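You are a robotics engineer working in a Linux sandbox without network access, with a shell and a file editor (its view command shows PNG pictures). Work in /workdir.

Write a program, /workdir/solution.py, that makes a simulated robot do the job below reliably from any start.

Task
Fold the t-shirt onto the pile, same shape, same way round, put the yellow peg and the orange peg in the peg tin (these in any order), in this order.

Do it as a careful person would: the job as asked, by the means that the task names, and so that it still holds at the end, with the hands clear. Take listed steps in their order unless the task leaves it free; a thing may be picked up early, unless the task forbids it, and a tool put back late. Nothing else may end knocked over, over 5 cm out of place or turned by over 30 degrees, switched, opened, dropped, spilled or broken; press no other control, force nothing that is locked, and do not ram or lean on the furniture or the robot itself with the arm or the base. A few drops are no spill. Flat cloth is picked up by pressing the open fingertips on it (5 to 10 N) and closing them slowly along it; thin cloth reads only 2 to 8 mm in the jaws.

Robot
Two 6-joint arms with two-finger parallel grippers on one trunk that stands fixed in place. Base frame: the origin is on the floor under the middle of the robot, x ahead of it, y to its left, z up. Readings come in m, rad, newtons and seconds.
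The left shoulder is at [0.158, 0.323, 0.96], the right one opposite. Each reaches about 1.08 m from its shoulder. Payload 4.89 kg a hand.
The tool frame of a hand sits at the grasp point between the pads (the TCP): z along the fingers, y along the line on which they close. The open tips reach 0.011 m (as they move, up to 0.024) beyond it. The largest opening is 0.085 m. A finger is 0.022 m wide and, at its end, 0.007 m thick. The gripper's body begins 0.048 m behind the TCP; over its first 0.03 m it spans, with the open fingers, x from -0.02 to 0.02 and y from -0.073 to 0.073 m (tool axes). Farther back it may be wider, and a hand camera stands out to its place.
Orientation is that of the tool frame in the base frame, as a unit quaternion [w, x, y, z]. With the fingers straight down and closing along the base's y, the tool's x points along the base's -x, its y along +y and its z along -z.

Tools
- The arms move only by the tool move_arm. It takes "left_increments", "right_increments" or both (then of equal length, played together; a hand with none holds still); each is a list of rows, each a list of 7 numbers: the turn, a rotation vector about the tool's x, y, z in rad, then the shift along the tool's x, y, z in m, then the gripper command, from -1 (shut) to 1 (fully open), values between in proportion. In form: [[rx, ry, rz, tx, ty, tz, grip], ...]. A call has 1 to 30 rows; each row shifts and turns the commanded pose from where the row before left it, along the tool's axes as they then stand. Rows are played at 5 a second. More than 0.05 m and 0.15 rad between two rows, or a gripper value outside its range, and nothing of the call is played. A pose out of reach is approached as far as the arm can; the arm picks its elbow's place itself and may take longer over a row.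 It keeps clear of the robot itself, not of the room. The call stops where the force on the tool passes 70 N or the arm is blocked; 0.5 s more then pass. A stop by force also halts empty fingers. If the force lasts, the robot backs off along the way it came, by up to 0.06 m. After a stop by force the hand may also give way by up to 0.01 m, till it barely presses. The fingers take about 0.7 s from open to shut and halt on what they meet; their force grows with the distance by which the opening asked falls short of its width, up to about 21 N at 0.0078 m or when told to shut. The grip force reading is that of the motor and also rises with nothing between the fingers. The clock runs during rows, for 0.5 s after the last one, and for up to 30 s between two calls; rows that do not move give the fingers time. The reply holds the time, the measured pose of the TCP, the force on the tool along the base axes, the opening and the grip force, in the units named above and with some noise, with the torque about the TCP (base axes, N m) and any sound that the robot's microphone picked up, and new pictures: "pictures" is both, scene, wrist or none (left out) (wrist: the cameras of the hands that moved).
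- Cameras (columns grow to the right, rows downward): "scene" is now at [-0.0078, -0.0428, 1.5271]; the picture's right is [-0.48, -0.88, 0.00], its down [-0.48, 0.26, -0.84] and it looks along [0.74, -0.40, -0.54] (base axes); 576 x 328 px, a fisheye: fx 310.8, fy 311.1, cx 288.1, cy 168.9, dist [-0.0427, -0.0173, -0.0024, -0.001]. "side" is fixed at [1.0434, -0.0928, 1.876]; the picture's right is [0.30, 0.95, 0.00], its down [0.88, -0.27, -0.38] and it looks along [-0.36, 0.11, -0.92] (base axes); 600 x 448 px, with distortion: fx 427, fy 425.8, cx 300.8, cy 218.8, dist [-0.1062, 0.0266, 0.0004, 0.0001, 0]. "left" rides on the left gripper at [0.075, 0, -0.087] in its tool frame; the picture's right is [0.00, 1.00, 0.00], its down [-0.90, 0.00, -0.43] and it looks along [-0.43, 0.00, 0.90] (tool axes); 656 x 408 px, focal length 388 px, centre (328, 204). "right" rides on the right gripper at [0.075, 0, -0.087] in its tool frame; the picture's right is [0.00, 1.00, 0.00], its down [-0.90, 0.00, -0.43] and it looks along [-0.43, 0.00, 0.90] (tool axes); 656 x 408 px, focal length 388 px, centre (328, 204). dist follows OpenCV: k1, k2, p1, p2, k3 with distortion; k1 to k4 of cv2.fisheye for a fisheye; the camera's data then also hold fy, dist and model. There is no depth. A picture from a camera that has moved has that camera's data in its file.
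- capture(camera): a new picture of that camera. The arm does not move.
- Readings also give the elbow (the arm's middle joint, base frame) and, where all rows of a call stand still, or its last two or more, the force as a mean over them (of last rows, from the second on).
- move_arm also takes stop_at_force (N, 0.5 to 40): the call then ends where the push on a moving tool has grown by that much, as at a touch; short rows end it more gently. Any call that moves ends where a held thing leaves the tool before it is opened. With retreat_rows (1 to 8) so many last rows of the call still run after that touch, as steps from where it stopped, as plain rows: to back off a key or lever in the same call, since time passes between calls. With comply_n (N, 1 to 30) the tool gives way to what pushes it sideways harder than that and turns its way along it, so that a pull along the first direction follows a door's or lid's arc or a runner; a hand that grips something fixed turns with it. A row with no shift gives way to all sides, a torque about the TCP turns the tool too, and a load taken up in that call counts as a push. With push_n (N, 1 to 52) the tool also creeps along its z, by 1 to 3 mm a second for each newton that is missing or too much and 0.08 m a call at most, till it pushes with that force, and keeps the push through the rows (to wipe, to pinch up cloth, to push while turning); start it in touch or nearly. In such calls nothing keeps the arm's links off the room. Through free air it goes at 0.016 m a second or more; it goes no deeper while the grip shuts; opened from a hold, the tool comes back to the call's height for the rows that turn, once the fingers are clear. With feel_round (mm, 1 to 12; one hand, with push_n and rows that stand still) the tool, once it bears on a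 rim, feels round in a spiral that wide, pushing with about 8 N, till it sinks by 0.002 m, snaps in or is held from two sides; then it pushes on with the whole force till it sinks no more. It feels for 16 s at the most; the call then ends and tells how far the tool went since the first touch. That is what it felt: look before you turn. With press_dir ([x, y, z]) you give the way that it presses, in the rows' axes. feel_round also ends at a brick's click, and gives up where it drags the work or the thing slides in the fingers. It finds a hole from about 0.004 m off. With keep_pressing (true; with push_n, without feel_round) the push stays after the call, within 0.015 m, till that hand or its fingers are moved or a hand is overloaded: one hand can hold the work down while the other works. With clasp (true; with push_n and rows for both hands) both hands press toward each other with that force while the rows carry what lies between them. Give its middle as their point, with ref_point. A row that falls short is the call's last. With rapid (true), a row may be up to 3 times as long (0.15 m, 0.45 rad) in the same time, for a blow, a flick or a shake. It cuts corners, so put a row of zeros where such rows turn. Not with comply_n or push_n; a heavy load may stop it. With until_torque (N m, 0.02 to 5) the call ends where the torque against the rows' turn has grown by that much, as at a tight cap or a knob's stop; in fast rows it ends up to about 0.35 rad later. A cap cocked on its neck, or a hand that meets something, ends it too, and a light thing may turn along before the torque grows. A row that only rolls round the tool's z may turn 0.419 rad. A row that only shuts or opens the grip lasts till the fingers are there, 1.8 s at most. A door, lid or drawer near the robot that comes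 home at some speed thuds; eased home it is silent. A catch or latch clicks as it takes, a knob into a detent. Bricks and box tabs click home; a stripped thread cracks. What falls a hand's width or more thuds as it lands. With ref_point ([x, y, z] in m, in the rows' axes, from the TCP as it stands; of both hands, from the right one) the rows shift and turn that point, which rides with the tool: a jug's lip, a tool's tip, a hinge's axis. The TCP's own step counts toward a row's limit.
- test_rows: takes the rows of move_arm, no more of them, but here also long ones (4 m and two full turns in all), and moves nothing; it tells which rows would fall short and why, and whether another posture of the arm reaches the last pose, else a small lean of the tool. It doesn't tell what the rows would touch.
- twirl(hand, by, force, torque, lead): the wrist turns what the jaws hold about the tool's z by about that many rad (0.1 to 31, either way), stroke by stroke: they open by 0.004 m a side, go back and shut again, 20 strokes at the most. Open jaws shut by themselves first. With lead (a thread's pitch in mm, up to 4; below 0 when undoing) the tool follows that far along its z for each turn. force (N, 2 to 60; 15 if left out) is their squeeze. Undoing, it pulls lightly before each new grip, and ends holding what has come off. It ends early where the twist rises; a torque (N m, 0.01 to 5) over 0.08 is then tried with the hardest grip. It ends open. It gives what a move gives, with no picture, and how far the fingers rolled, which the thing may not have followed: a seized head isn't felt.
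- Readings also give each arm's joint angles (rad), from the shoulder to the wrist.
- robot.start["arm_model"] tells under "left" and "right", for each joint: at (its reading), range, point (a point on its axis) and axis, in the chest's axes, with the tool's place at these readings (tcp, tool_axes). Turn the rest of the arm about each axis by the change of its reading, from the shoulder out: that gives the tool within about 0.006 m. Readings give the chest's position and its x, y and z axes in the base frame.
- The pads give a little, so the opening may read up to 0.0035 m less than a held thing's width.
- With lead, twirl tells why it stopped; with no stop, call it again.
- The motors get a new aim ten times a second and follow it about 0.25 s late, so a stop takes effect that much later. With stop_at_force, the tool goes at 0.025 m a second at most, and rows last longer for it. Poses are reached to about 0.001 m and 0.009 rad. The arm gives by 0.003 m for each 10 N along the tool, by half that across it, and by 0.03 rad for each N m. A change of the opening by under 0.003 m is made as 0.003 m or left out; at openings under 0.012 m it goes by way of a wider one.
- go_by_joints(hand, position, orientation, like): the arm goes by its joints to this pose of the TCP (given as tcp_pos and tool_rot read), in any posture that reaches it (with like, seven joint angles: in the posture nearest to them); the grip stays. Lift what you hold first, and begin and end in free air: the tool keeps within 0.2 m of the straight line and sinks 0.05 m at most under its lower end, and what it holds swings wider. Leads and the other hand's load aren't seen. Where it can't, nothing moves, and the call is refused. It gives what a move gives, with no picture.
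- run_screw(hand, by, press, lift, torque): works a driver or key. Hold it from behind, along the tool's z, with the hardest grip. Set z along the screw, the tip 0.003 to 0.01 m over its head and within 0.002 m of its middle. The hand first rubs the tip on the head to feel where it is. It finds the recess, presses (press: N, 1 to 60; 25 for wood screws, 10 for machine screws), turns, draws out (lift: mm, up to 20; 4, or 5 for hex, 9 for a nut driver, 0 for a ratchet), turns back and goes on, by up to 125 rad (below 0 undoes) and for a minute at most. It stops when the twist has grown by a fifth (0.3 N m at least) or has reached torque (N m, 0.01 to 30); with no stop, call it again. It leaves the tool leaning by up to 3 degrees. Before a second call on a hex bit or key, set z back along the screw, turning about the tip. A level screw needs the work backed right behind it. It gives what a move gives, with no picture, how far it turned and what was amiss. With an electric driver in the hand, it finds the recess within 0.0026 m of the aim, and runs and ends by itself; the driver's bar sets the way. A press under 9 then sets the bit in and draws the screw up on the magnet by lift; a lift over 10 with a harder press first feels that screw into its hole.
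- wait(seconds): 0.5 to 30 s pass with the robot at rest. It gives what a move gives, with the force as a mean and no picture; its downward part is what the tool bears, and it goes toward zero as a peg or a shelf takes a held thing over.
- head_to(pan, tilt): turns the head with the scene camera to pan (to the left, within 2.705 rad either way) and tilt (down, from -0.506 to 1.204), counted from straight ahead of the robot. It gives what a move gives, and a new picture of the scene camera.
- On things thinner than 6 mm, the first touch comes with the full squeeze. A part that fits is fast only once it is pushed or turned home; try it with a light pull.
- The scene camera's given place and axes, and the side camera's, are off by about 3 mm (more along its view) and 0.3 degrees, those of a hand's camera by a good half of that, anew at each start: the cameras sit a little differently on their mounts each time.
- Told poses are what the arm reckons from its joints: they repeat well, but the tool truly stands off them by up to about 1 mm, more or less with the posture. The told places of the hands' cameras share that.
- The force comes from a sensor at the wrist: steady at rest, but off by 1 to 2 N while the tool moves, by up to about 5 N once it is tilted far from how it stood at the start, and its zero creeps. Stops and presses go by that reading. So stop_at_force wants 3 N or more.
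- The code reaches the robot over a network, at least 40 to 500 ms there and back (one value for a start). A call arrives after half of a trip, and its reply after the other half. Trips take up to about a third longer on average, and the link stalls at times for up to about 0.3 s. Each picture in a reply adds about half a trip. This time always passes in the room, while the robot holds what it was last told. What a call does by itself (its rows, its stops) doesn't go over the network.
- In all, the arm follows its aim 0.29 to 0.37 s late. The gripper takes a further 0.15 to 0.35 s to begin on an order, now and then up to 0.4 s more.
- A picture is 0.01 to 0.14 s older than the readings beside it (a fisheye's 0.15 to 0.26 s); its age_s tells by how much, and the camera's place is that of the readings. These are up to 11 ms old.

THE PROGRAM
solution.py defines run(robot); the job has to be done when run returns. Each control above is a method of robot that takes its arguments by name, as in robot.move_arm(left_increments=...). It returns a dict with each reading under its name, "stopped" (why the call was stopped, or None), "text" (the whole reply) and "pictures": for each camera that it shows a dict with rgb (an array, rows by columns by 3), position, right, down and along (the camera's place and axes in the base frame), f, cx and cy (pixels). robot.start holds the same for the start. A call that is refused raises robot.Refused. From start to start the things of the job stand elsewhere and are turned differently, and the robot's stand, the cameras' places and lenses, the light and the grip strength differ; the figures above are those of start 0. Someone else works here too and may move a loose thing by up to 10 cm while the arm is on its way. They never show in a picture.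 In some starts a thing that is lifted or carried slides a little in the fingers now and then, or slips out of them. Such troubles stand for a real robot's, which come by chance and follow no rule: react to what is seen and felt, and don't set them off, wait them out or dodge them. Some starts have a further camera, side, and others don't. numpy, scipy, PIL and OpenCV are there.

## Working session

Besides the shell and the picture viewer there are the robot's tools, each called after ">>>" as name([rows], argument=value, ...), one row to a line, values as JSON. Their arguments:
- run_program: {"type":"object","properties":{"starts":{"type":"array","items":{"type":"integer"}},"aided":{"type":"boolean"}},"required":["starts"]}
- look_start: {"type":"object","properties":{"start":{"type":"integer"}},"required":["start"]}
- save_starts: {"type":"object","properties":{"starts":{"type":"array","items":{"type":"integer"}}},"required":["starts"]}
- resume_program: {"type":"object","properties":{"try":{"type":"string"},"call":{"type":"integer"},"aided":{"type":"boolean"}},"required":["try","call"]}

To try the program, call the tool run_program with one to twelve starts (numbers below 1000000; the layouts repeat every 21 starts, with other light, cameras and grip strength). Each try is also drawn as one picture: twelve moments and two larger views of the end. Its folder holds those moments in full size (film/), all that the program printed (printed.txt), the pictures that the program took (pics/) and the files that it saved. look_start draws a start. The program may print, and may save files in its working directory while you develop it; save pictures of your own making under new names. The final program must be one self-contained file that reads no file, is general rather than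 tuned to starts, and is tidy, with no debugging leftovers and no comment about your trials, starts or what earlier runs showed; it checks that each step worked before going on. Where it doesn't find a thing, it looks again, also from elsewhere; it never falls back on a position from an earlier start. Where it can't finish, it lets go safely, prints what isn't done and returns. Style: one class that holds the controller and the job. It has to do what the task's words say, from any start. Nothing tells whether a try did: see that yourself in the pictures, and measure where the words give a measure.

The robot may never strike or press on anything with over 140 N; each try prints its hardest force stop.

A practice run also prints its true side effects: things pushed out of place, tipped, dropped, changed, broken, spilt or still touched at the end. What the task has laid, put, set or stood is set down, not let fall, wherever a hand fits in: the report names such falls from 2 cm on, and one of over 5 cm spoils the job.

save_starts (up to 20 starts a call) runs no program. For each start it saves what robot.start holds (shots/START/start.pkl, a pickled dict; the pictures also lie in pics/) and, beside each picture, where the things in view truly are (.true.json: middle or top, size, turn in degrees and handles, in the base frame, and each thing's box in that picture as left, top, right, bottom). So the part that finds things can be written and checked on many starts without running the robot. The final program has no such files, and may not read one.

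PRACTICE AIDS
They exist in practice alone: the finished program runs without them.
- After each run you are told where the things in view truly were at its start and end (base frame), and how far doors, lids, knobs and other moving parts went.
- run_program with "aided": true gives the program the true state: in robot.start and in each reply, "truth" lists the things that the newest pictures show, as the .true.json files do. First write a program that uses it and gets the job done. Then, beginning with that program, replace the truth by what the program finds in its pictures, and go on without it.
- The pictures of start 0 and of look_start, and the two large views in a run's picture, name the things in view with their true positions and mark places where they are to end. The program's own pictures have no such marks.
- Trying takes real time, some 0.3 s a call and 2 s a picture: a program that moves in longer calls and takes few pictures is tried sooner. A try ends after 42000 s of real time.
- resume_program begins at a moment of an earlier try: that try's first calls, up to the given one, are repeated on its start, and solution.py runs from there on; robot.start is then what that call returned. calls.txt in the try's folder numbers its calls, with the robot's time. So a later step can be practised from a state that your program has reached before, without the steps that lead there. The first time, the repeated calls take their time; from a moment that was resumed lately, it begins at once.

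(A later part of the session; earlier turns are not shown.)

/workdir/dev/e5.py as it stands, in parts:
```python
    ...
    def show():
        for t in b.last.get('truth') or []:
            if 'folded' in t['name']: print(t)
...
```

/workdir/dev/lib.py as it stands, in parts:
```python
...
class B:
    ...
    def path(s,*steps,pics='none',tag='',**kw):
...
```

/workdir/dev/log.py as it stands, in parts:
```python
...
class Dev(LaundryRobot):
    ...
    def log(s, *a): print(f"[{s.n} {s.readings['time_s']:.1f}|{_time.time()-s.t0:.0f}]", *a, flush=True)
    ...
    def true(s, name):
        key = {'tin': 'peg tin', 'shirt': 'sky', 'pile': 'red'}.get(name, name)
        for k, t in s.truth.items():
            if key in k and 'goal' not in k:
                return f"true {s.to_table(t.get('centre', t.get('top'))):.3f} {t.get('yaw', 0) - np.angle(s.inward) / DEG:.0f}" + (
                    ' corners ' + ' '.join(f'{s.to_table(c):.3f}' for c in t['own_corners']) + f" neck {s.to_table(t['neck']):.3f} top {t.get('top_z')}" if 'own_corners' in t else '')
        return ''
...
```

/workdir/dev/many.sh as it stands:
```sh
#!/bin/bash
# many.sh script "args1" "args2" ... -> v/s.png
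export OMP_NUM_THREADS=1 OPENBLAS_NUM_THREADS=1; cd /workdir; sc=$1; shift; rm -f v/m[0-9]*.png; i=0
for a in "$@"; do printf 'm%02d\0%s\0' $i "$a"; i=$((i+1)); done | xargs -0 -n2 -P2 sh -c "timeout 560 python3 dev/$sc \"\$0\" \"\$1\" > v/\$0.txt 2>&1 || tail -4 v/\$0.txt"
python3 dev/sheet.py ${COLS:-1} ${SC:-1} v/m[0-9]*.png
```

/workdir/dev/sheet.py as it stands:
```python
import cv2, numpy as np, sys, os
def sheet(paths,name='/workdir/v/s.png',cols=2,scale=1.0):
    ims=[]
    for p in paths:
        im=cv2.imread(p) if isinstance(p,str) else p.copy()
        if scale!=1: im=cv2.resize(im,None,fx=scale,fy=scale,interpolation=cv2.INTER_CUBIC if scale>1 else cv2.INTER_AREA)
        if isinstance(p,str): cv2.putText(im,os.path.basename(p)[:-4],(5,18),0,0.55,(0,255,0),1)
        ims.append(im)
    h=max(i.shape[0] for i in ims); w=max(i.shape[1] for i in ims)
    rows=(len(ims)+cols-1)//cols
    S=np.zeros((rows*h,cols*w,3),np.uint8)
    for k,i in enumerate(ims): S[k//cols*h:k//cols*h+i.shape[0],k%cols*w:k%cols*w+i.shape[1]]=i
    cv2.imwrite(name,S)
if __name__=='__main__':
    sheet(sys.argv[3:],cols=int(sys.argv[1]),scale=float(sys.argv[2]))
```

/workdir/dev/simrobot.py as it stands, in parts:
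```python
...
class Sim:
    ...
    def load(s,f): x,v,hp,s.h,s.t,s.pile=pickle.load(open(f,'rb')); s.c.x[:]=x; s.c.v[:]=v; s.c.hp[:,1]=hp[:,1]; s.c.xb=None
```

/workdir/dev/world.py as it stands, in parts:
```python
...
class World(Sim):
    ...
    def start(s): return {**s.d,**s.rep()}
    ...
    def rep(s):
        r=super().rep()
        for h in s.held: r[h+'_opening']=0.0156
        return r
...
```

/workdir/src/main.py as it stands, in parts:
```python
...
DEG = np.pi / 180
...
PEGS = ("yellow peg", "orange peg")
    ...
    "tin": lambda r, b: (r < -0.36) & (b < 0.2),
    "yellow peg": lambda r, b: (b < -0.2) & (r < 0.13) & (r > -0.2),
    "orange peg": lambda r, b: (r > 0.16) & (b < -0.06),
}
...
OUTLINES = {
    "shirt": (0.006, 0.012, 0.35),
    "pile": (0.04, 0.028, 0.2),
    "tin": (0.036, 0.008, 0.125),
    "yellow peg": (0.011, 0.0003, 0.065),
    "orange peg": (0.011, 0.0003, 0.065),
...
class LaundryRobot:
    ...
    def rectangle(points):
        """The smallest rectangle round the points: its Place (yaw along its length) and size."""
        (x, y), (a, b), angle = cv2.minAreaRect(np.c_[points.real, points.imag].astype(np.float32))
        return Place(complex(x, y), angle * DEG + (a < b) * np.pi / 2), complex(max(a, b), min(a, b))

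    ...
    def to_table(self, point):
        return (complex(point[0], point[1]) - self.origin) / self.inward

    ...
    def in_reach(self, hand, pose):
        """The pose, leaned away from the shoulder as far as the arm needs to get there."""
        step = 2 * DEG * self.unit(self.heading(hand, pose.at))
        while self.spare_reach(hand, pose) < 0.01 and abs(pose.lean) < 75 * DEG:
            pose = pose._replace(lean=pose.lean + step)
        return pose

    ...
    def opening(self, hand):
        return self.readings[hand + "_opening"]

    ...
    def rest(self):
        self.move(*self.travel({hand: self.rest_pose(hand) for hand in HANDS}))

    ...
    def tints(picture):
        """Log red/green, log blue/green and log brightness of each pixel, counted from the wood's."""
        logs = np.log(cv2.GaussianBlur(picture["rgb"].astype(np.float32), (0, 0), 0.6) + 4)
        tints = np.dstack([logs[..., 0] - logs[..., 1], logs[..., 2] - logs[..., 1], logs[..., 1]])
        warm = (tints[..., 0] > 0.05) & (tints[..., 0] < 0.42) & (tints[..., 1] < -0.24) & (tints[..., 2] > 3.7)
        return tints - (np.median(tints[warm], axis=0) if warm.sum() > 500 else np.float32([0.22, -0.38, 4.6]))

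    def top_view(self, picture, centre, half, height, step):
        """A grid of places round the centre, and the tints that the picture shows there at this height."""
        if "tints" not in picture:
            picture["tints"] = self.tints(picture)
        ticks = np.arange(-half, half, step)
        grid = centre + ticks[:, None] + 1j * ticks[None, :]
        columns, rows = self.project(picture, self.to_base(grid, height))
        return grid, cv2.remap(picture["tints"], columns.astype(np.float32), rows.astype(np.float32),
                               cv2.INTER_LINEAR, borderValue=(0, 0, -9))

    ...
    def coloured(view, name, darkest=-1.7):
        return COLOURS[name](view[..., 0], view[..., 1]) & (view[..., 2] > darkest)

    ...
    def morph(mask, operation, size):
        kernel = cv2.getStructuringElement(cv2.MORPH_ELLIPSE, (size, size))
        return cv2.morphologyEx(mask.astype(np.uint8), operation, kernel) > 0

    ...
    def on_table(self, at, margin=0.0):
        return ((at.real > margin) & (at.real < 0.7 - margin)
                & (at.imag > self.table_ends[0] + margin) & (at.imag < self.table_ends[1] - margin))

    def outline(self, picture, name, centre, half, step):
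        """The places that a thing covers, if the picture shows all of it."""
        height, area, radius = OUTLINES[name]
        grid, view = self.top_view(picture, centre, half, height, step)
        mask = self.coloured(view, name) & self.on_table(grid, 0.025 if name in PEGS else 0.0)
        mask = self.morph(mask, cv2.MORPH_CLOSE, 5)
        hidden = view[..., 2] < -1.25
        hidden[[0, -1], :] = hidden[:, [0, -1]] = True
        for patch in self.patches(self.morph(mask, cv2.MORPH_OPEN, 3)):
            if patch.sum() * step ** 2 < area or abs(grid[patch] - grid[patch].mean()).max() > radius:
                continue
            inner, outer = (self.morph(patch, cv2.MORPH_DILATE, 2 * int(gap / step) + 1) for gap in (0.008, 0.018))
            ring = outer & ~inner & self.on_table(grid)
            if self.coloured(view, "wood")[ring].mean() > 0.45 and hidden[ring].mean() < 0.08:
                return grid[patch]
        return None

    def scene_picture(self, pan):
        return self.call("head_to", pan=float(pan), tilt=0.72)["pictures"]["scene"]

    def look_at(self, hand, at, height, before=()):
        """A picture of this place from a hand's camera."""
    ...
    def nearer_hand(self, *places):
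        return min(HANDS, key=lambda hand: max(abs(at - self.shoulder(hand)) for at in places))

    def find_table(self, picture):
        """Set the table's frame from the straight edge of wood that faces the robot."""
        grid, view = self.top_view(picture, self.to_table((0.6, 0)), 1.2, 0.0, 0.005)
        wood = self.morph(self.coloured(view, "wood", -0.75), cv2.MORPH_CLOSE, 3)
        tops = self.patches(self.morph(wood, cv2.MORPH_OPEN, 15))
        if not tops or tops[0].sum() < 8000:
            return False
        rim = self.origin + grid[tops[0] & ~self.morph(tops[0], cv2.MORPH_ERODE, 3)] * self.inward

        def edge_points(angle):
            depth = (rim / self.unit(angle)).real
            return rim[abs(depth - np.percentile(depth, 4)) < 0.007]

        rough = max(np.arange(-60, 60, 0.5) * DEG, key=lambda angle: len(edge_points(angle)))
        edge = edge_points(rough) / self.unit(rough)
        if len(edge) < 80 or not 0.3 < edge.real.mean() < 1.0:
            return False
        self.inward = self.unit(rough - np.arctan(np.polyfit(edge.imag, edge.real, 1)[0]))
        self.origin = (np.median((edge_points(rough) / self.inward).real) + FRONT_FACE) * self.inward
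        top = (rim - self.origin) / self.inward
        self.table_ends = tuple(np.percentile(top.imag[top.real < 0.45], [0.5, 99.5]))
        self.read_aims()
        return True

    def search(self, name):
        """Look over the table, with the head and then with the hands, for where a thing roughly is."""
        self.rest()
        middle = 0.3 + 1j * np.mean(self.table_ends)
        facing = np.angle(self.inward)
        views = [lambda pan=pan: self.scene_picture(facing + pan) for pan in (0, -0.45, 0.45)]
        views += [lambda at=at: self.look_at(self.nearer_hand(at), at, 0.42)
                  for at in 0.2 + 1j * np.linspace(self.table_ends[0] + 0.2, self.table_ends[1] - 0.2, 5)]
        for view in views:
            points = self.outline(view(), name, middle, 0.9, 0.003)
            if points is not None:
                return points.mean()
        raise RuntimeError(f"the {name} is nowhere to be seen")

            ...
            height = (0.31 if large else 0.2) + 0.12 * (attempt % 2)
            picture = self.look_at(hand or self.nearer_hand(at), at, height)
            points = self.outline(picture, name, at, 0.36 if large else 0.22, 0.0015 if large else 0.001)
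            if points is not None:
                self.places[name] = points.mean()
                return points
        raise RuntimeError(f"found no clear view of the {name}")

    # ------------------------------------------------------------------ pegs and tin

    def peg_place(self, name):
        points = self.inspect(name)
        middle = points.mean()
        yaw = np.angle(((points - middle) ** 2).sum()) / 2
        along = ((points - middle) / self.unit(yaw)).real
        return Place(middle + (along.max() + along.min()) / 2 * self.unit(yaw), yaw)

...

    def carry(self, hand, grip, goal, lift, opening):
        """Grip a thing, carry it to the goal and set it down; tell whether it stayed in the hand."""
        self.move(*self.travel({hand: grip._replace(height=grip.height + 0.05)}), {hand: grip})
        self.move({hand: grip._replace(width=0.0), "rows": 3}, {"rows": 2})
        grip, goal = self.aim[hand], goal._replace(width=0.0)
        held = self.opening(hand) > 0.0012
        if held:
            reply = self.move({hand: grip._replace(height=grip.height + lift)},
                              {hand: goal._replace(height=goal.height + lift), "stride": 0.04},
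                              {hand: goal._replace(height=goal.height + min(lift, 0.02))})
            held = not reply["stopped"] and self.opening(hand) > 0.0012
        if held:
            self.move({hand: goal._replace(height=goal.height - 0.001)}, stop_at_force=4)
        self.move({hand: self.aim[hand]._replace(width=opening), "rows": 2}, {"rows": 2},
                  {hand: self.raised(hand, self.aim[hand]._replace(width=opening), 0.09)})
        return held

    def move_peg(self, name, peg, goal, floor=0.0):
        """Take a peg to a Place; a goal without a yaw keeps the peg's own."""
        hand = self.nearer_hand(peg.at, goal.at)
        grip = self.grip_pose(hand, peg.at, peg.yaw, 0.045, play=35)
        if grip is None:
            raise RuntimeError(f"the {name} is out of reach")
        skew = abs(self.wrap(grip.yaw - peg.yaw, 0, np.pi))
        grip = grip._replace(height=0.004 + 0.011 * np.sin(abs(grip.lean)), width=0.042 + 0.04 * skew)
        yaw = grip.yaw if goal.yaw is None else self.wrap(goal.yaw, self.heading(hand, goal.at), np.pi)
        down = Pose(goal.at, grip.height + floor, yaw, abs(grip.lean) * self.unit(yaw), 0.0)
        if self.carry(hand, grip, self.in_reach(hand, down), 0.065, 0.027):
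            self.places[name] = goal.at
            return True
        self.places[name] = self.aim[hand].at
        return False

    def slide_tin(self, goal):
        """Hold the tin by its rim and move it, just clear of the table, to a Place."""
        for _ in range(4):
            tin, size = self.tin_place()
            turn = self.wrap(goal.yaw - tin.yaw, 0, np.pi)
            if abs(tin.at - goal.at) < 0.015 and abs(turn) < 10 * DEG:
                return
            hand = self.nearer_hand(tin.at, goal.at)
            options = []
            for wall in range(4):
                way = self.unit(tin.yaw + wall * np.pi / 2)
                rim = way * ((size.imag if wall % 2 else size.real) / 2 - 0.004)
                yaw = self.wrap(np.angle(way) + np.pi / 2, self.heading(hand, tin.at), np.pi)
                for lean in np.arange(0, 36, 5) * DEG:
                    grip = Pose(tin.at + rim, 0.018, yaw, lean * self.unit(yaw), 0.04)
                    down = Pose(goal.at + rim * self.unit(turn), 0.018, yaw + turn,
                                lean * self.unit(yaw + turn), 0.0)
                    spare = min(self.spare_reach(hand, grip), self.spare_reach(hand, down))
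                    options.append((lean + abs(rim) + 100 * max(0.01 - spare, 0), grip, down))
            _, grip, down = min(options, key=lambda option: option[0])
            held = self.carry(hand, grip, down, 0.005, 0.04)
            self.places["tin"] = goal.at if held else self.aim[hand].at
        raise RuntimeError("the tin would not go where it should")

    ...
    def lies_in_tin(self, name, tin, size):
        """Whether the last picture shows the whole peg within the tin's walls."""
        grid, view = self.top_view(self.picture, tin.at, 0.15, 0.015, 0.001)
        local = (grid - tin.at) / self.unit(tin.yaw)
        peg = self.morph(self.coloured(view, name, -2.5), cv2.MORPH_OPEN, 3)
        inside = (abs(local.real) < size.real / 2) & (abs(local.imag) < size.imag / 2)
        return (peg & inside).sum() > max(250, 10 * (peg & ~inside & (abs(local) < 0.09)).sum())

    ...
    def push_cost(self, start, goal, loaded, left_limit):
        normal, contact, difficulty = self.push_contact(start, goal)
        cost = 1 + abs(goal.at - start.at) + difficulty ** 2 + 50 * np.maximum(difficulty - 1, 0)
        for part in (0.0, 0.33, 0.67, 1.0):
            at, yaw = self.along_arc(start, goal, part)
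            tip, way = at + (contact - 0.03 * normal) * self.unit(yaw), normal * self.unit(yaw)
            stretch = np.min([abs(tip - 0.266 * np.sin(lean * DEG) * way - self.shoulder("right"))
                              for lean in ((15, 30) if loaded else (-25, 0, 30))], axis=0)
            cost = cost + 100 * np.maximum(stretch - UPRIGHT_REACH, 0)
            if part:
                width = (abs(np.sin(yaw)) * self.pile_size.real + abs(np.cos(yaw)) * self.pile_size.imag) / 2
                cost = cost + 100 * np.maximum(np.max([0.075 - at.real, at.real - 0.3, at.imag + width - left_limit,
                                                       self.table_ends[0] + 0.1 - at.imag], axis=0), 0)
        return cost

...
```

View /workdir/v/s.png

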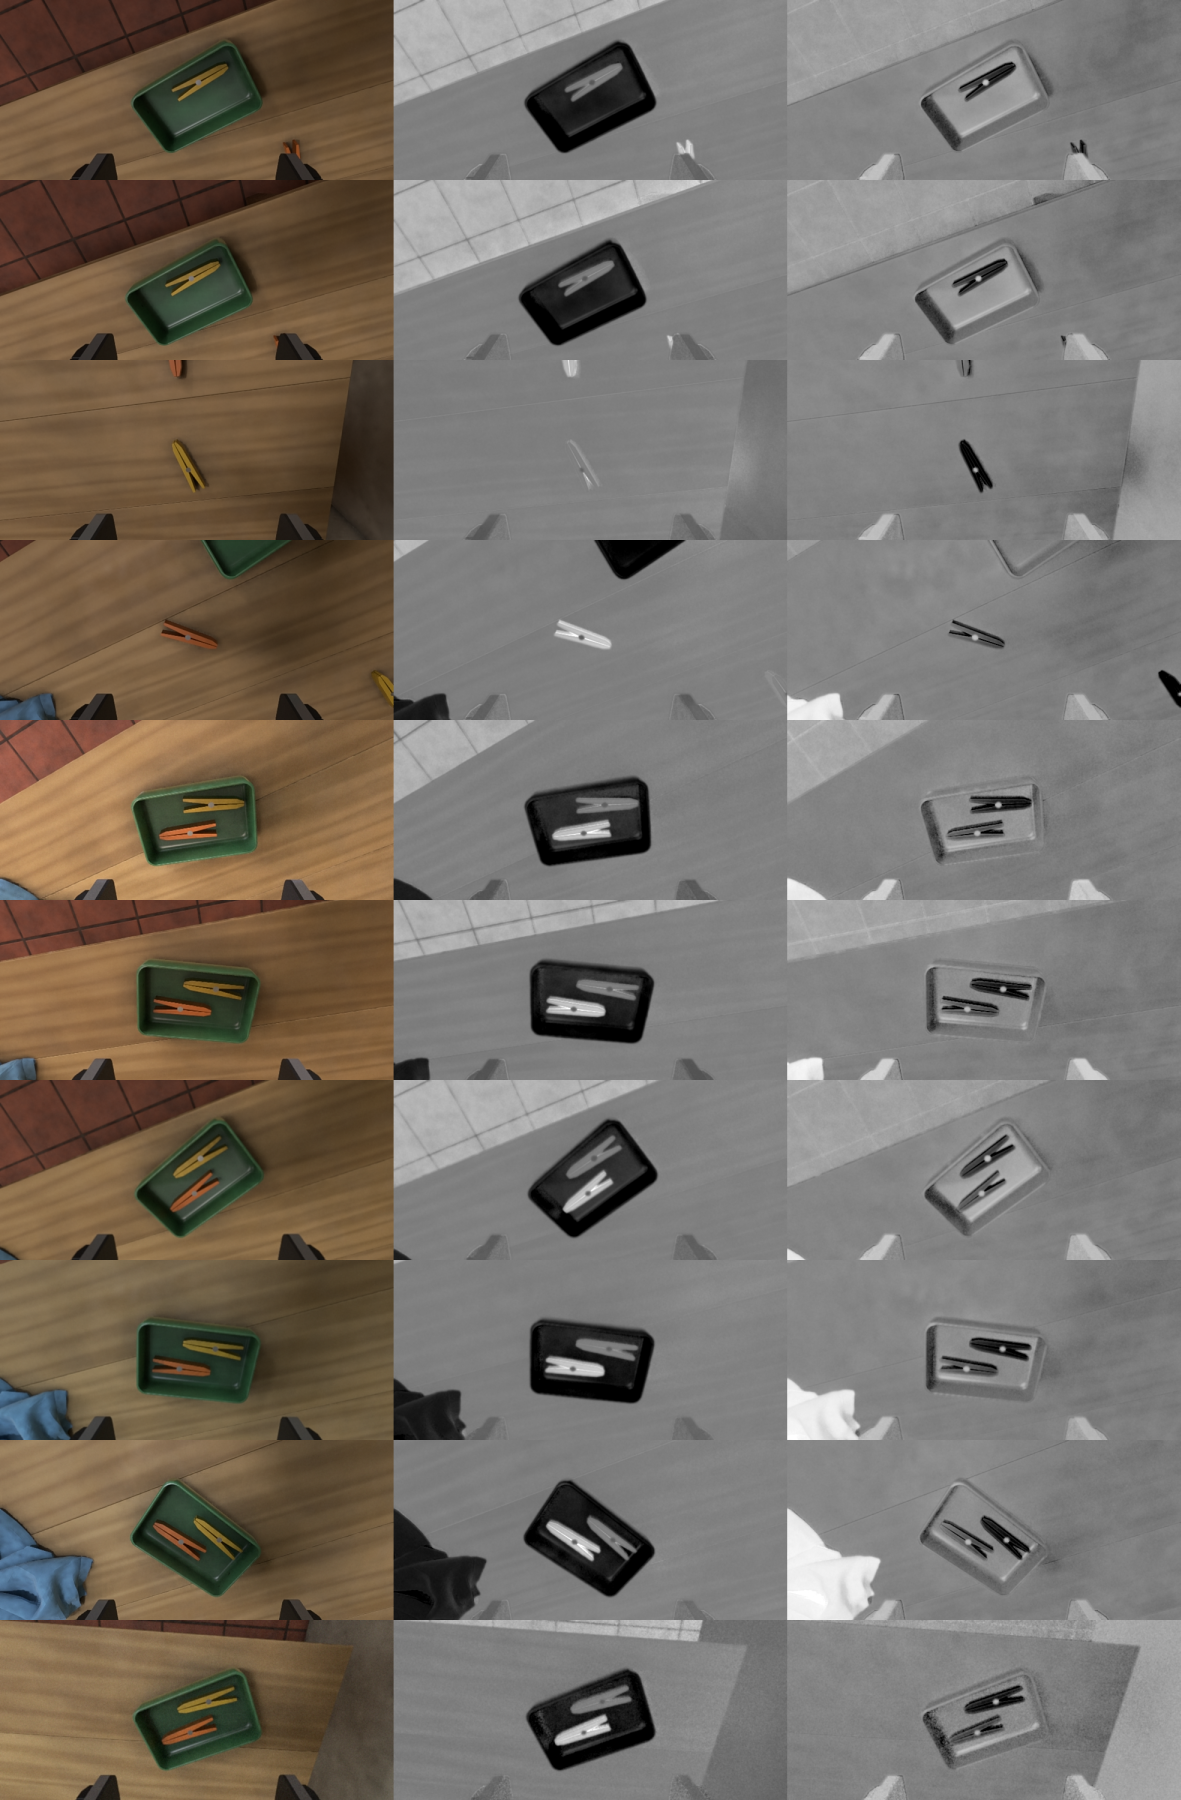

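```bash
cd /workdir; python - <<'E'
s=open('src/main.py').read()
def rep(a,b):
    global s
    assert s.count(a)==1,a
    s=s.replace(a,b)
def between(a,b,new):
    global s
    i=s.index(a); j=s.index(b,i); s=s[:i]+new+s[j:]
rep('''(b < -0.2) & (r < 0.13) & (r > -0.2),''','''(b < -0.4) & (r < 0.24) & (r > -0.3),''')
rep('''(r > 0.16) & (b < -0.06),''','''(r > 0.3) & (b < -0.1),''')
rep('''"pile": (0.04, 0.028, 0.2),''','''"pile": (0.03, 0.028, 0.2),''')
between('''    def outline(self''','''    def scene_picture''','''    def outline(self, picture, name, centre, half, step, whole=True):
        """The places that a thing covers, or None; unless `whole`, a part of it may be hidden."""
        height, area, radius = OUTLINES[name]
        grid, view = self.top_view(picture, centre, half, height, step)
        blurred = name in PEGS and not whole
        mask = self.coloured(view * (2, 2, 1) if blurred else view, name)
        mask = self.morph(mask & self.on_table(grid, 0.025 if blurred else 0.0), cv2.MORPH_CLOSE, 5)
        hidden = view[..., 2] < -1.25
        hidden[[0, -1], :] = hidden[:, [0, -1]] = True
        patches = self.patches(self.morph(mask, cv2.MORPH_OPEN, 3))
        for patch in sorted(patches, key=lambda patch: -(view[patch, :2] ** 4).sum()):
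            points = grid[patch]
            if len(points) * step ** 2 < area * (1 if whole else 0.3) or abs(points - points.mean()).max() > radius:
                continue
            inner, outer = (self.morph(patch, cv2.MORPH_DILATE, 2 * int(gap / step) + 1) for gap in (0.008, 0.018))
            ring = outer & ~inner & self.on_table(grid)
            if self.coloured(view, "wood")[ring].mean() > 0.35 and (hidden[ring].mean() < 0.08 or not whole):
                return points
        return None

''')
rep('''        top = (rim - self.origin) / self.inward
        self.table_ends = tuple(np.percentile(top.imag[top.real < 0.45], [0.5, 99.5]))
''','''        grid, view = self.top_view(picture, 0j, 1.3, 0.0, 0.005)
        wood = self.coloured(view, "wood", -0.75)
        bands = [wood[(grid.real[:, 0] > depth) & (grid.real[:, 0] < depth + 0.06)].mean(axis=0) > 0.9
                 for depth in (0.01, 0.2, 0.4)]
        top = grid.imag[0, self.morph(np.any(bands, axis=0)[None], cv2.MORPH_OPEN, 9)[0]]
        self.table_ends = (top.min(), top.max())
''')
between('''    def search(self''','''    # ------------------------------------------------------------------ pegs and tin''','''    def rough_place(self, picture, name):
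        points = self.outline(picture, name, 0.3 + 1j * np.mean(self.table_ends), 0.9, 0.003, whole=False)
        return None if points is None else points.mean()

    def sightings(self, name):
        """Where a thing may be: where it was last seen, then where the head and the hands see it."""
        yield self.places.get(name)
        self.rest()
        yield self.rough_place(self.scene_picture(np.angle(self.inward)), name)
        for at in 0.24 + 1j * np.linspace(self.table_ends[0] + 0.15, self.table_ends[1] - 0.2, 5):
            yield self.rough_place(self.look_at(self.nearer_hand(at), at, 0.42), name)

    def inspect(self, name):
        """Look at a thing from close by and return its outline."""
        height, half, step = (0.31, 0.36, 0.0015) if name in ("shirt", "pile") else (0.2, 0.22, 0.001)
        for at in self.sightings(name):
            for extra in (0.0, 0.1, 0.05):
                if at is None:
                    break
                picture = self.look_at(self.nearer_hand(at), at, height + extra)
                points = self.outline(picture, name, at, half, step)
                if points is not None:
                    self.places[name] = points.mean()
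                    return points
                at = self.rough_place(picture, name)
        raise RuntimeError(f"the {name} is nowhere to be seen")

    def glance(self, picture):
        """Note roughly where everything is, and look for what this picture does not show."""
        for name in OUTLINES:
            at = self.rough_place(picture, name)
            if at is None:
                self.inspect(name)
            else:
                self.places[name] = at

    def survey(self):
        """Find the table and, roughly, everything on it."""
        self.rest()
        if not any(self.find_table(self.scene_picture(pan)) for pan in (0, -0.7, 0.7)):
            raise RuntimeError("the table is nowhere to be seen")
        picture = self.scene_picture(np.angle(self.inward))
        self.find_table(picture)
        self.glance(picture)

''')
rep('''    def carry(self, hand, grip, goal, lift, opening):
        """Grip a thing, carry it to the goal and set it down; tell whether it stayed in the hand."""
''','''    def carry(self, hand, grip, goal, lift, thickness, opening):
        """Grip a thing, carry it to the goal and set it down; tell whether it stayed in the hand."""
        def holding():
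            return thickness[0] < self.opening(hand) < thickness[1]

''')
rep('''        held = self.opening(hand) > 0.0012
''','''        held = holding()
''')
rep('''held = not reply["stopped"] and self.opening(hand) > 0.0012''','''held = not reply["stopped"] and holding()''')
rep('''self.in_reach(hand, down), 0.065, 0.027):''','''self.in_reach(hand, down), 0.065, (0.009, 0.026), 0.027):''')
rep('''self.carry(hand, grip, down, 0.005, 0.04)''','''self.carry(hand, grip, down, 0.005, (0.0012, 0.009), 0.04)''')
rep('''        inside = (abs(local.real) < size.real / 2) & (abs(local.imag) < size.imag / 2)
        return (peg & inside).sum() > max(250, 10 * (peg & ~inside & (abs(local) < 0.09)).sum())''',
'''        inside = local[peg & (abs(local.real) < size.real / 2) & (abs(local.imag) < size.imag / 2)]
        return len(inside) > 250 and self.rectangle(inside)[1].real > 0.055''')
rep('''self.table_ends[0] + 0.1 - at.imag''','''self.table_ends[0] + 0.14 - at.imag''')
open('src/main.py','w').write(s)
E
cat > dev/vtest2.py <<'E'
import sys,json,glob,pickle,time; sys.path[:0]=['/workdir/src','/workdir/dev']
from main import *; from PIL import Image
def pic(f):
    c=json.load(open(f[:-4]+'.json')); c={k:np.array(v) if isinstance(v,list) else v for k,v in c.items()}; c['rgb']=np.array(Image.open(f).convert('RGB')); return c
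def robot(n):
    class R: start=pickle.load(open(f'/workdir/shots/{n if n<40 else n%21}/start.pkl','rb'))
    return LaundryRobot(R)
if __name__=='__main__':
  for s,f in [(s,None) for s in range(40)]+[(n,f'runs/008_start{n}/pics/004_scene.png') for n in (0,3,8,9,13,14,17,19)]:
    L=robot(s); p=pic(f) if f else L.robot.start['pictures']['scene']
    ok=L.find_table(p); o=f'{s:2d} {ok} edge {abs(L.origin):.3f} ang {np.angle(L.inward)/DEG:5.1f} ends {L.table_ends[0]:.2f} {L.table_ends[1]:.2f} |'
    T={}
    for g in glob.glob(f'/workdir/shots/{s}/pics/*.true.json'):
        for t in json.load(open(g))['things']: T[t['name']]=t
    for n,k in (('shirt','sky'),('pile','red'),('tin','tin'),('yellow peg','yellow'),('orange peg','orange')):
        at=L.rough_place(p,n); t=[v for q,v in T.items() if k in q]
        o+=f' {n[:3]} '+('  ---' if at is None else f"{abs(at-L.to_table(t[0].get('centre',t[0].get('top'))))*1000:5.0f}" if t else f'{at.imag:5.2f}')
    print(o)
E
python dev/vtest2.py
```

```text
 0 True edge 0.696 ang  -0.0 ends -0.94 0.46 | shi    17 pil   --- tin     7 yel     7 ora     7
 1 True edge 0.596 ang   0.0 ends -0.90 0.51 | shi     8 pil -0.53 tin    13 yel     6 ora     5
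 2 True edge 0.603 ang   0.3 ends -0.96 0.45 | shi     9 pil -0.58 tin     7 yel     5 ora     8
 3 True edge 0.708 ang   1.4 ends -0.78 0.63 | shi    15 pil -0.45 tin     7 yel     4 ora     4
 4 True edge 0.697 ang  -0.1 ends -0.74 0.69 | shi    14 pil -0.44 tin    11 yel     8 ora    10
 5 True edge 0.701 ang   0.0 ends -0.82 0.61 | shi   --- pil -0.47 tin     5 yel    11 ora    11
 6 True edge 0.701 ang  -0.1 ends -0.85 0.56 | shi    30 pil -0.53 tin     6 yel     7 ora     9
 7 True edge 0.655 ang   0.1 ends -0.91 0.51 | shi   --- pil -0.54 tin     6 yel    18 ora    12
 8 True edge 0.652 ang  -0.2 ends -0.88 0.51 | shi    21 pil     7 tin     5 yel     8 ora     7
 9 True edge 0.596 ang -44.6 ends -0.66 0.75 | shi    11 pil   --- tin    14 yel    10 ora     6
10 True edge 0.596 ang  -0.5 ends -0.74 0.66 | shi     6 pil -0.44 tin    11 yel     1 ora     2
11 True edge 0.651 ang   0.1 ends -0.81 0.61 | shi    23 pil -0.47 tin     5 yel     9 ora     7
12 True edge 0.606 ang   0.0 ends -0.76 0.65 | shi    20 pil -0.43 tin     9 yel     5 ora     5
13 True edge 0.746 ang   0.1 ends -0.80 0.61 | shi    24 pil -0.47 tin    11 yel    12 ora    11
14 True edge 0.604 ang  -0.3 ends -0.76 0.65 | shi    22 pil -0.43 tin     6 yel     7 ora     7
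15 True edge 0.696 ang  -0.1 ends -0.95 0.47 | shi   --- pil    16 tin    11 yel    12 ora    19
16 True edge 0.645 ang   0.1 ends -0.94 0.46 | shi    14 pil     5 tin    14 yel    10 ora    12
17 True edge 0.701 ang   0.2 ends -0.75 0.66 | shi    16 pil -0.39 tin    10 yel    11 ora     8
18 True edge 0.596 ang   0.1 ends -0.85 0.56 | shi    12 pil -0.48 tin    14 yel     6 ora    10
19 True edge 0.605 ang   0.1 ends -0.90 0.51 | shi    19 pil -0.59 tin     8 yel    13 ora    10
20 True edge 0.603 ang  -0.3 ends -0.91 0.50 | shi    23 pil -0.59 tin     4 yel     9 ora     7
21 True edge 0.701 ang  -0.4 ends -0.95 0.47 | shi    21 pil -0.59 tin     6 yel    10 ora     9
22 True edge 0.592 ang  -0.1 ends -0.89 0.51 | shi     6 pil -0.52 tin    16 yel    10 ora    11
23 True edge 0.600 ang  -0.2 ends -0.95 0.45 | shi     9 pil     8 tin    10 yel     1 ora     5
24 True edge 0.697 ang  -0.5 ends -0.75 0.66 | shi    15 pil -0.41 tin     8 yel     5 ora     4
25 True edge 0.701 ang   0.6 ends -0.77 0.64 | shi   --- pil -0.46 tin     9 yel     5 ora     7
26 True edge 0.696 ang  -0.3 ends -0.81 0.60 | shi    18 pil -0.47 tin    12 yel     5 ora     5
27 True edge 0.716 ang  -0.1 ends -0.86 0.56 | shi    44 pil -0.53 tin    12 yel    19 ora    24
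28 True edge 0.656 ang  -0.0 ends -0.90 0.51 | shi    30 pil     8 tin     5 yel    24 ora    12
29 False edge 0.000 ang   0.0 ends -1.50 1.50 | shi   --- pil   --- tin   --- yel   --- ora   ---
30 False edge 0.000 ang   0.0 ends -1.50 1.50 | shi     5 pil   --- tin    38 yel   --- ora   295
31 True edge 0.598 ang  -0.2 ends -0.75 0.66 | shi    11 pil -0.44 tin    10 yel     4 ora     3
32 True edge 0.651 ang  -0.3 ends -0.80 0.61 | shi    22 pil -0.47 tin     3 yel     9 ora     6
33 True edge 0.605 ang   0.1 ends -0.75 0.66 | shi    19 pil -0.42 tin     7 yel     7 ora     8
34 True edge 0.741 ang  -0.1 ends -0.80 0.61 | shi   --- pil -0.48 tin    13 yel     5 ora     5
35 True edge 0.596 ang  -0.1 ends -0.75 0.65 | shi    12 pil -0.43 tin    14 yel     3 ora     4
36 True edge 0.696 ang  -0.0 ends -0.96 0.45 | shi   --- pil -0.58 tin    14 yel     1 ora     3
37 True edge 0.654 ang  -0.5 ends -0.80 0.47 | shi    20 pil   --- tin     3 yel    13 ora    10
38 True edge 0.692 ang  -0.1 ends -0.75 0.66 | shi     8 pil -0.38 tin    14 yel     7 ora     6
39 True edge 0.600 ang  -0.3 ends -0.84 0.56 | shi    14 pil -0.47 tin     6 yel     5 ora     9
 0 True edge 0.693 ang  -0.2 ends -0.94 0.46 | shi    17 pil -0.57 tin    12 yel     6 ora     7
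 3 True edge 0.696 ang   0.1 ends -0.76 0.65 | shi    17 pil -0.42 tin    10 yel     4 ora     3
 8 True edge 0.652 ang  -0.2 ends -0.89 0.51 | shi    21 pil    17 tin     5 yel     8 ora     9
 9 True edge 0.597 ang -44.4 ends -0.66 0.75 | shi    14 pil   --- tin    13 yel     7 ora     5
13 True edge 0.751 ang   0.1 ends -0.80 0.61 | shi    26 pil -0.47 tin    10 yel    11 ora    11
14 True edge 0.604 ang  -0.3 ends -0.76 0.65 | shi    21 pil -0.43 tin     7 yel     7 ora     7
17 True edge 0.701 ang   0.1 ends -0.75 0.66 | shi    20 pil -0.38 tin     9 yel    11 ora     8
19 True edge 0.606 ang  -0.0 ends -0.90 0.51 | shi    20 pil -0.57 tin     8 yel    13 ora    10
```

```bash
cd /workdir; python dev/sheet.py 2 1 shots/{29,30,37,27}/pics/000_scene.png; cp v/s.png v/a.png; (time dev/many.sh w1.py "n=14,pa=24" "n=3,pa=0,ell=0.013,kc=0.02") 2>&1 | tail -5; tail -n 22 v/m00.txt v/m01.txt
```

```text
AttributeError: 'NoneType' object has no attribute 'shape'

real	0m2.609s
user	0m4.139s
sys	0m0.465s
==> v/m00.txt <==
[21] peg orange peg 0.27+0.33j -> 0.33+0.36j True
end 50 cloth 0 [0. 0. 0.] {'tin': '0.000+0.000j', 'yellow': '0.038+0.281j', 'orange': '0.214+0.112j'}
Traceback (most recent call last):
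  File "/workdir/dev/w1.py", line 32, in <module>
    try: L.do_job()
         ~~~~~~~~^^
  File "/workdir/src/main.py", line 787, in do_job
    self.make_room()
    ~~~~~~~~~~~~~~^^
  File "/workdir/src/main.py", line 504, in make_room
    self.slide_tin(Place(parking, np.pi / 2 if deep else 0.0))
    ~~~~~~~~~~~~~~^^^^^^^^^^^^^^^^^^^^^^^^^^^^^^^^^^^^^^^^^^^^
  File "/workdir/dev/w1.py", line 30, in slide_tin
    def slide_tin(s,g): super().slide_tin(g); print(f'[{r.t:.0f}] tin {g.at:.2f}')
                        ~~~~~~~~~~~~~~~~~^^^
  File "/workdir/src/main.py", line 469, in slide_tin
    raise RuntimeError("the tin would not go where it should")
RuntimeError: the tin would not go where it should

==> v/m01.txt <==
[21] peg yellow peg 0.16+0.45j -> 0.20+0.48j True
[31] peg orange peg 0.20+0.27j -> 0.25+0.39j True
end 63 cloth 0 [0. 0. 0.] {'tin': '-0.000-0.000j', 'yellow': '-0.211+0.062j', 'orange': '-0.136+0.134j'}
Traceback (most recent call last):
  File "/workdir/dev/w1.py", line 32, in <module>
    try: L.do_job()
         ~~~~~~~~^^
  File "/workdir/src/main.py", line 787, in do_job
    self.make_room()
    ~~~~~~~~~~~~~~^^
  File "/workdir/src/main.py", line 504, in make_room
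    self.slide_tin(Place(parking, np.pi / 2 if deep else 0.0))
    ~~~~~~~~~~~~~~^^^^^^^^^^^^^^^^^^^^^^^^^^^^^^^^^^^^^^^^^^^^
  File "/workdir/dev/w1.py", line 30, in slide_tin
    def slide_tin(s,g): super().slide_tin(g); print(f'[{r.t:.0f}] tin {g.at:.2f}')
                        ~~~~~~~~~~~~~~~~~^^^
  File "/workdir/src/main.py", line 469, in slide_tin
    raise RuntimeError("the tin would not go where it should")
RuntimeError: the tin would not go where it should
```

View /workdir/v/a.png

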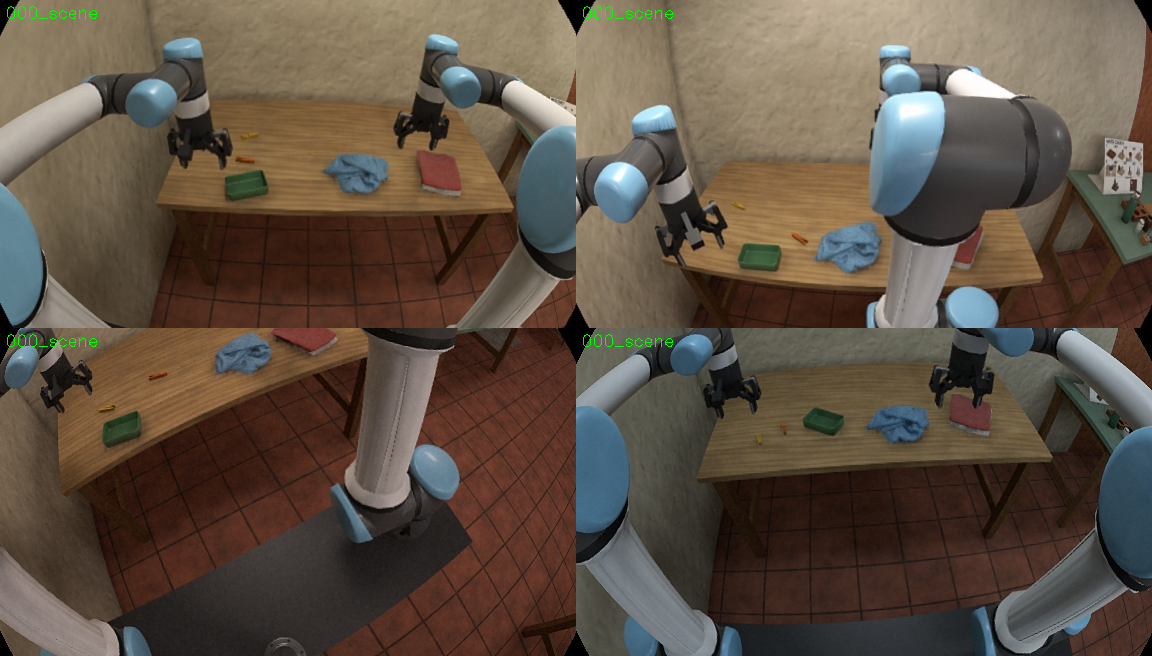

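View /workdir/v/s.png

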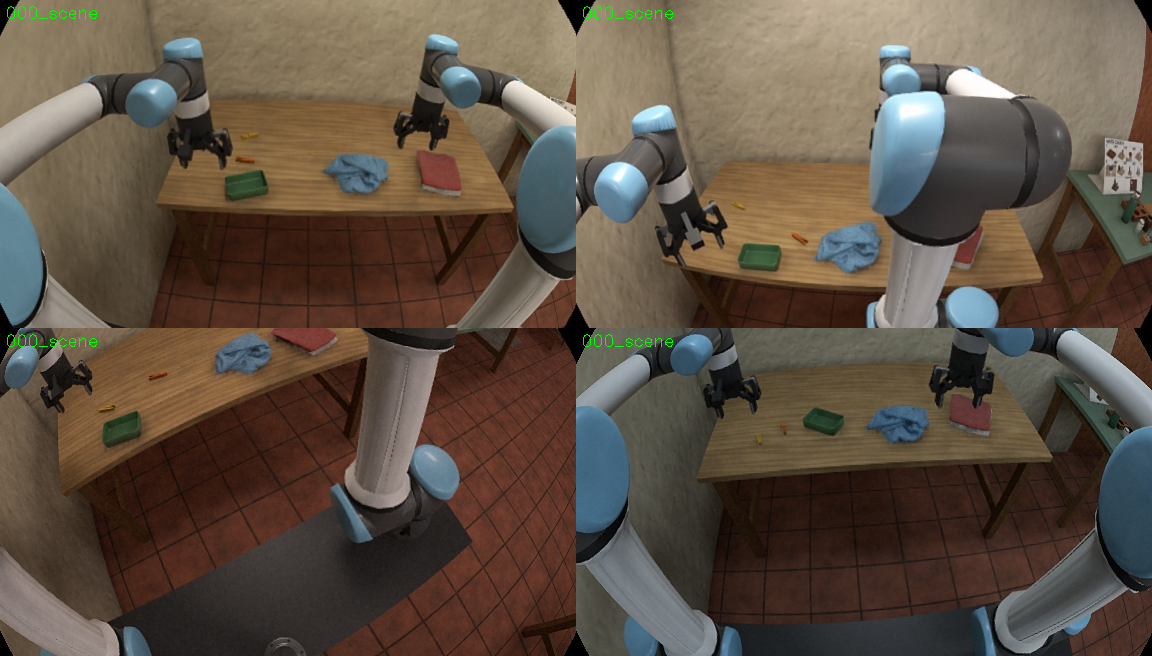

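```bash
cd /workdir; sed -i "s/for h in s.held: r\[h+'_opening'\]=0.0156/for h in s.held: r[h+'_opening']=0.0029 if s.held[h][0]=='tin' else 0.0156/" dev/world.py
(dev/many.sh w1.py "n=14,pa=24" "n=3,pa=0,ell=0.013,kc=0.02" > v/many.txt 2>&1 &)
cat > /tmp/a.py <<'E'
import sys; sys.path[:0]=['/workdir/dev']
from vtest2 import *
from scipy.ndimage import maximum_filter
for s in range(40):
  o=f'{s:2d}'
  for cam in('scene',):
    p=robot(s).robot.start['pictures'][cam]
    logs=np.log(cv2.GaussianBlur(p['rgb'].astype(np.float32),(0,0),0.6)+4); t=np.dstack([logs[...,0]-logs[...,1],logs[...,2]-logs[...,1],logs[...,1]])
    w=t[(t[...,0]>0)&(t[...,0]<0.45)&(t[...,1]<-0.05)&(t[...,2]>3.7)]
    H=cv2.GaussianBlur(np.histogram2d(w[:,0],w[:,1],[45,80],[[0,.45],[-.8,0]])[0],(0,0),2)
    for i,j in zip(*np.where((H==maximum_filter(H,7))&(H>0.1*H.max()))): o+=f' ({i/100:.2f},{j/100-.8:.2f}) {H[i,j]:.0f}'
  print(o)
E
python /tmp/a.py
```

```text
 0 (0.00,-0.09) 1918 (0.21,-0.39) 495 (0.44,-0.19) 409
 1 (0.01,-0.07) 432 (0.09,-0.24) 934 (0.24,-0.46) 560
 2 (0.00,-0.17) 2406 (0.16,-0.37) 625
 3 (0.08,-0.13) 2242 (0.26,-0.40) 437
 4 (0.04,-0.07) 316 (0.10,-0.24) 1035 (0.26,-0.47) 395
 5 (0.03,-0.07) 953 (0.12,-0.24) 858 (0.25,-0.47) 383
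 6 (0.00,-0.08) 94 (0.06,-0.19) 459 (0.20,-0.41) 465 (0.44,-0.21) 902
 7 (0.06,-0.16) 1458 (0.20,-0.35) 552 (0.44,-0.20) 255
 8 (0.06,-0.16) 1309 (0.21,-0.38) 544 (0.44,-0.21) 153
 9 (0.07,-0.17) 1073 (0.22,-0.40) 366
10 (0.12,-0.19) 1268 (0.27,-0.41) 680
11 (0.07,-0.11) 304 (0.12,-0.24) 981 (0.28,-0.48) 556
12 (0.05,-0.13) 587 (0.18,-0.35) 514 (0.44,-0.16) 270
13 (0.01,-0.10) 1883 (0.17,-0.31) 512 (0.44,-0.17) 369
14 (0.05,-0.14) 1492 (0.19,-0.34) 593 (0.44,-0.20) 166
15 (0.05,-0.19) 1478 (0.20,-0.40) 589 (0.44,-0.23) 289
16 (0.10,-0.15) 892 (0.25,-0.38) 579
17 (0.02,-0.13) 1501 (0.17,-0.34) 515 (0.44,-0.20) 329
18 (0.06,-0.07) 321 (0.13,-0.23) 1378 (0.28,-0.45) 620
19 (0.15,-0.19) 1844 (0.29,-0.40) 651
20 (0.03,-0.07) 166 (0.10,-0.16) 509 (0.23,-0.37) 513
21 (0.08,-0.21) 1316 (0.23,-0.43) 460
22 (0.04,-0.16) 1524 (0.21,-0.40) 624
23 (0.10,-0.17) 1819 (0.24,-0.37) 615
24 (0.03,-0.11) 902 (0.16,-0.31) 551 (0.44,-0.18) 540
25 (0.05,-0.18) 2371 (0.21,-0.40) 494
26 (0.03,-0.14) 739 (0.17,-0.36) 459 (0.44,-0.21) 383
27 (0.00,-0.13) 1185 (0.16,-0.35) 508 (0.41,-0.19) 330
28 (0.07,-0.14) 1054 (0.23,-0.36) 651
29 (0.05,-0.08) 308 (0.12,-0.25) 1810 (0.26,-0.45) 524
30 (0.11,-0.20) 1451 (0.25,-0.42) 387
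31 (0.04,-0.15) 1104 (0.19,-0.38) 605 (0.44,-0.23) 194
32 (0.10,-0.17) 1369 (0.24,-0.38) 518
33 (0.07,-0.15) 1164 (0.21,-0.36) 470
34 (0.09,-0.18) 1590 (0.24,-0.40) 468
35 (0.05,-0.19) 1142 (0.19,-0.40) 531 (0.44,-0.25) 137
36 (0.06,-0.19) 1885 (0.20,-0.40) 517
37 (0.10,-0.07) 217 (0.18,-0.23) 330 (0.31,-0.44) 367
38 (0.07,-0.16) 1496 (0.22,-0.37) 536
39 (0.03,-0.12) 761 (0.19,-0.38) 689 (0.44,-0.21) 377
```

```bash
cd /workdir; python - <<'E'
s=open('src/main.py').read()
def between(a,b,new):
    global s
    i=s.index(a); j=s.index(b,i); s=s[:i]+new+s[j:]
between('''        warm = (tints[..., 0] > 0.05)''','''    def top_view''','''        lit = tints[tints[..., 2] > 3.5]
        counts, reds, blues = np.histogram2d(lit[:, 0], lit[:, 1], [40, 50], [[0.05, 0.45], [-0.7, -0.2]])
        counts = cv2.GaussianBlur(counts, (0, 0), 2)
        peaks = (counts == cv2.dilate(counts, np.ones((7, 7)))) & (counts >= 0.12 * counts.max())
        yellowest = blues[:-1] < blues[peaks.any(axis=0).argmax()] + 0.12
        red, blue = np.unravel_index((counts * yellowest).argmax(), counts.shape)
        wood = lit[(abs(lit[:, 0] - reds[red]) < 0.06) & (abs(lit[:, 1] - blues[blue]) < 0.06)]
        return tints - (np.median(wood, axis=0) if len(wood) > 500 else np.float32([0.22, -0.39, 4.6]))

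''')
open('src/main.py','w').write(s)
E
python dev/vtest2.py | sed -n '27,48p'; sleep 200; cat v/many.txt; tail -n 22 v/m00.txt v/m01.txt
```

```text
26 True edge 0.696 ang  -0.3 ends -0.81 0.60 | shi    18 pil -0.47 tin    12 yel     6 ora     5
27 True edge 0.716 ang  -0.1 ends -0.86 0.56 | shi    44 pil -0.53 tin    12 yel    19 ora    22
28 True edge 0.656 ang  -0.0 ends -0.90 0.51 | shi    30 pil     8 tin     6 yel    24 ora    12
29 True edge 0.657 ang  -0.4 ends -0.89 0.51 | shi    24 pil     5 tin     2 yel     8 ora     7
30 False edge 0.000 ang   0.0 ends -1.50 1.50 | shi     5 pil   --- tin    38 yel   --- ora   295
31 True edge 0.599 ang  -0.3 ends -0.75 0.66 | shi    11 pil -0.44 tin    10 yel     4 ora     3
32 True edge 0.651 ang  -0.3 ends -0.80 0.61 | shi    22 pil -0.46 tin     3 yel     9 ora     6
33 True edge 0.605 ang   0.1 ends -0.75 0.66 | shi    19 pil -0.42 tin     7 yel     7 ora     8
34 True edge 0.741 ang  -0.1 ends -0.80 0.61 | shi   --- pil -0.48 tin    13 yel     5 ora     5
35 True edge 0.596 ang  -0.1 ends -0.75 0.65 | shi    12 pil -0.43 tin    14 yel     3 ora     4
36 True edge 0.696 ang  -0.1 ends -0.96 0.45 | shi   --- pil -0.58 tin    14 yel     1 ora     3
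37 True edge 0.654 ang  -0.5 ends -0.80 0.47 | shi    20 pil   --- tin     3 yel    13 ora    10
38 True edge 0.692 ang  -0.2 ends -0.75 0.66 | shi     8 pil -0.38 tin    14 yel     7 ora     6
39 True edge 0.599 ang  -0.3 ends -0.84 0.56 | shi    14 pil -0.47 tin     6 yel     5 ora     9
 0 True edge 0.693 ang  -0.2 ends -0.94 0.46 | shi    17 pil -0.57 tin    12 yel     6 ora     7
 3 True edge 0.696 ang   0.1 ends -0.76 0.65 | shi    17 pil -0.42 tin    10 yel     4 ora     3
 8 True edge 0.653 ang  -0.3 ends -0.89 0.51 | shi    21 pil    17 tin     5 yel     8 ora     9
 9 True edge 0.597 ang -44.5 ends -0.66 0.75 | shi    14 pil   --- tin    13 yel     7 ora     5
13 True edge 0.751 ang   0.1 ends -0.80 0.61 | shi    26 pil -0.47 tin    10 yel    10 ora    11
14 True edge 0.604 ang  -0.3 ends -0.76 0.65 | shi    21 pil -0.43 tin     7 yel     7 ora     7
17 True edge 0.701 ang   0.1 ends -0.75 0.66 | shi    20 pil -0.38 tin    10 yel    11 ora     7
19 True edge 0.606 ang  -0.0 ends -0.90 0.51 | shi    20 pil -0.57 tin     8 yel    13 ora     9
==> v/m00.txt <==

==> v/m01.txt <==
```

```bash
cd /workdir; cat > /tmp/a.py <<'E'
import sys; sys.path[:0]=['/workdir/dev']
from vtest2 import *
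L=robot(30); p=L.robot.start['pictures']['scene']
grid, view = L.top_view(p, L.to_table((0.6, 0)), 1.2, 0.0, 0.005)
wood = L.morph(L.coloured(view, "wood", -0.75), cv2.MORPH_CLOSE, 3); tops = L.patches(L.morph(wood, cv2.MORPH_OPEN, 15)); print([t.sum() for t in tops])
im=np.dstack([wood*120,tops[0]*255,np.clip(view[...,2]*100+128,0,255)]).astype(np.uint8)[::-1,::-1]; cv2.imwrite('v/a.png',im)
E
python /tmp/a.py
```

```text
[np.int64(17706), np.int64(3416)]
```

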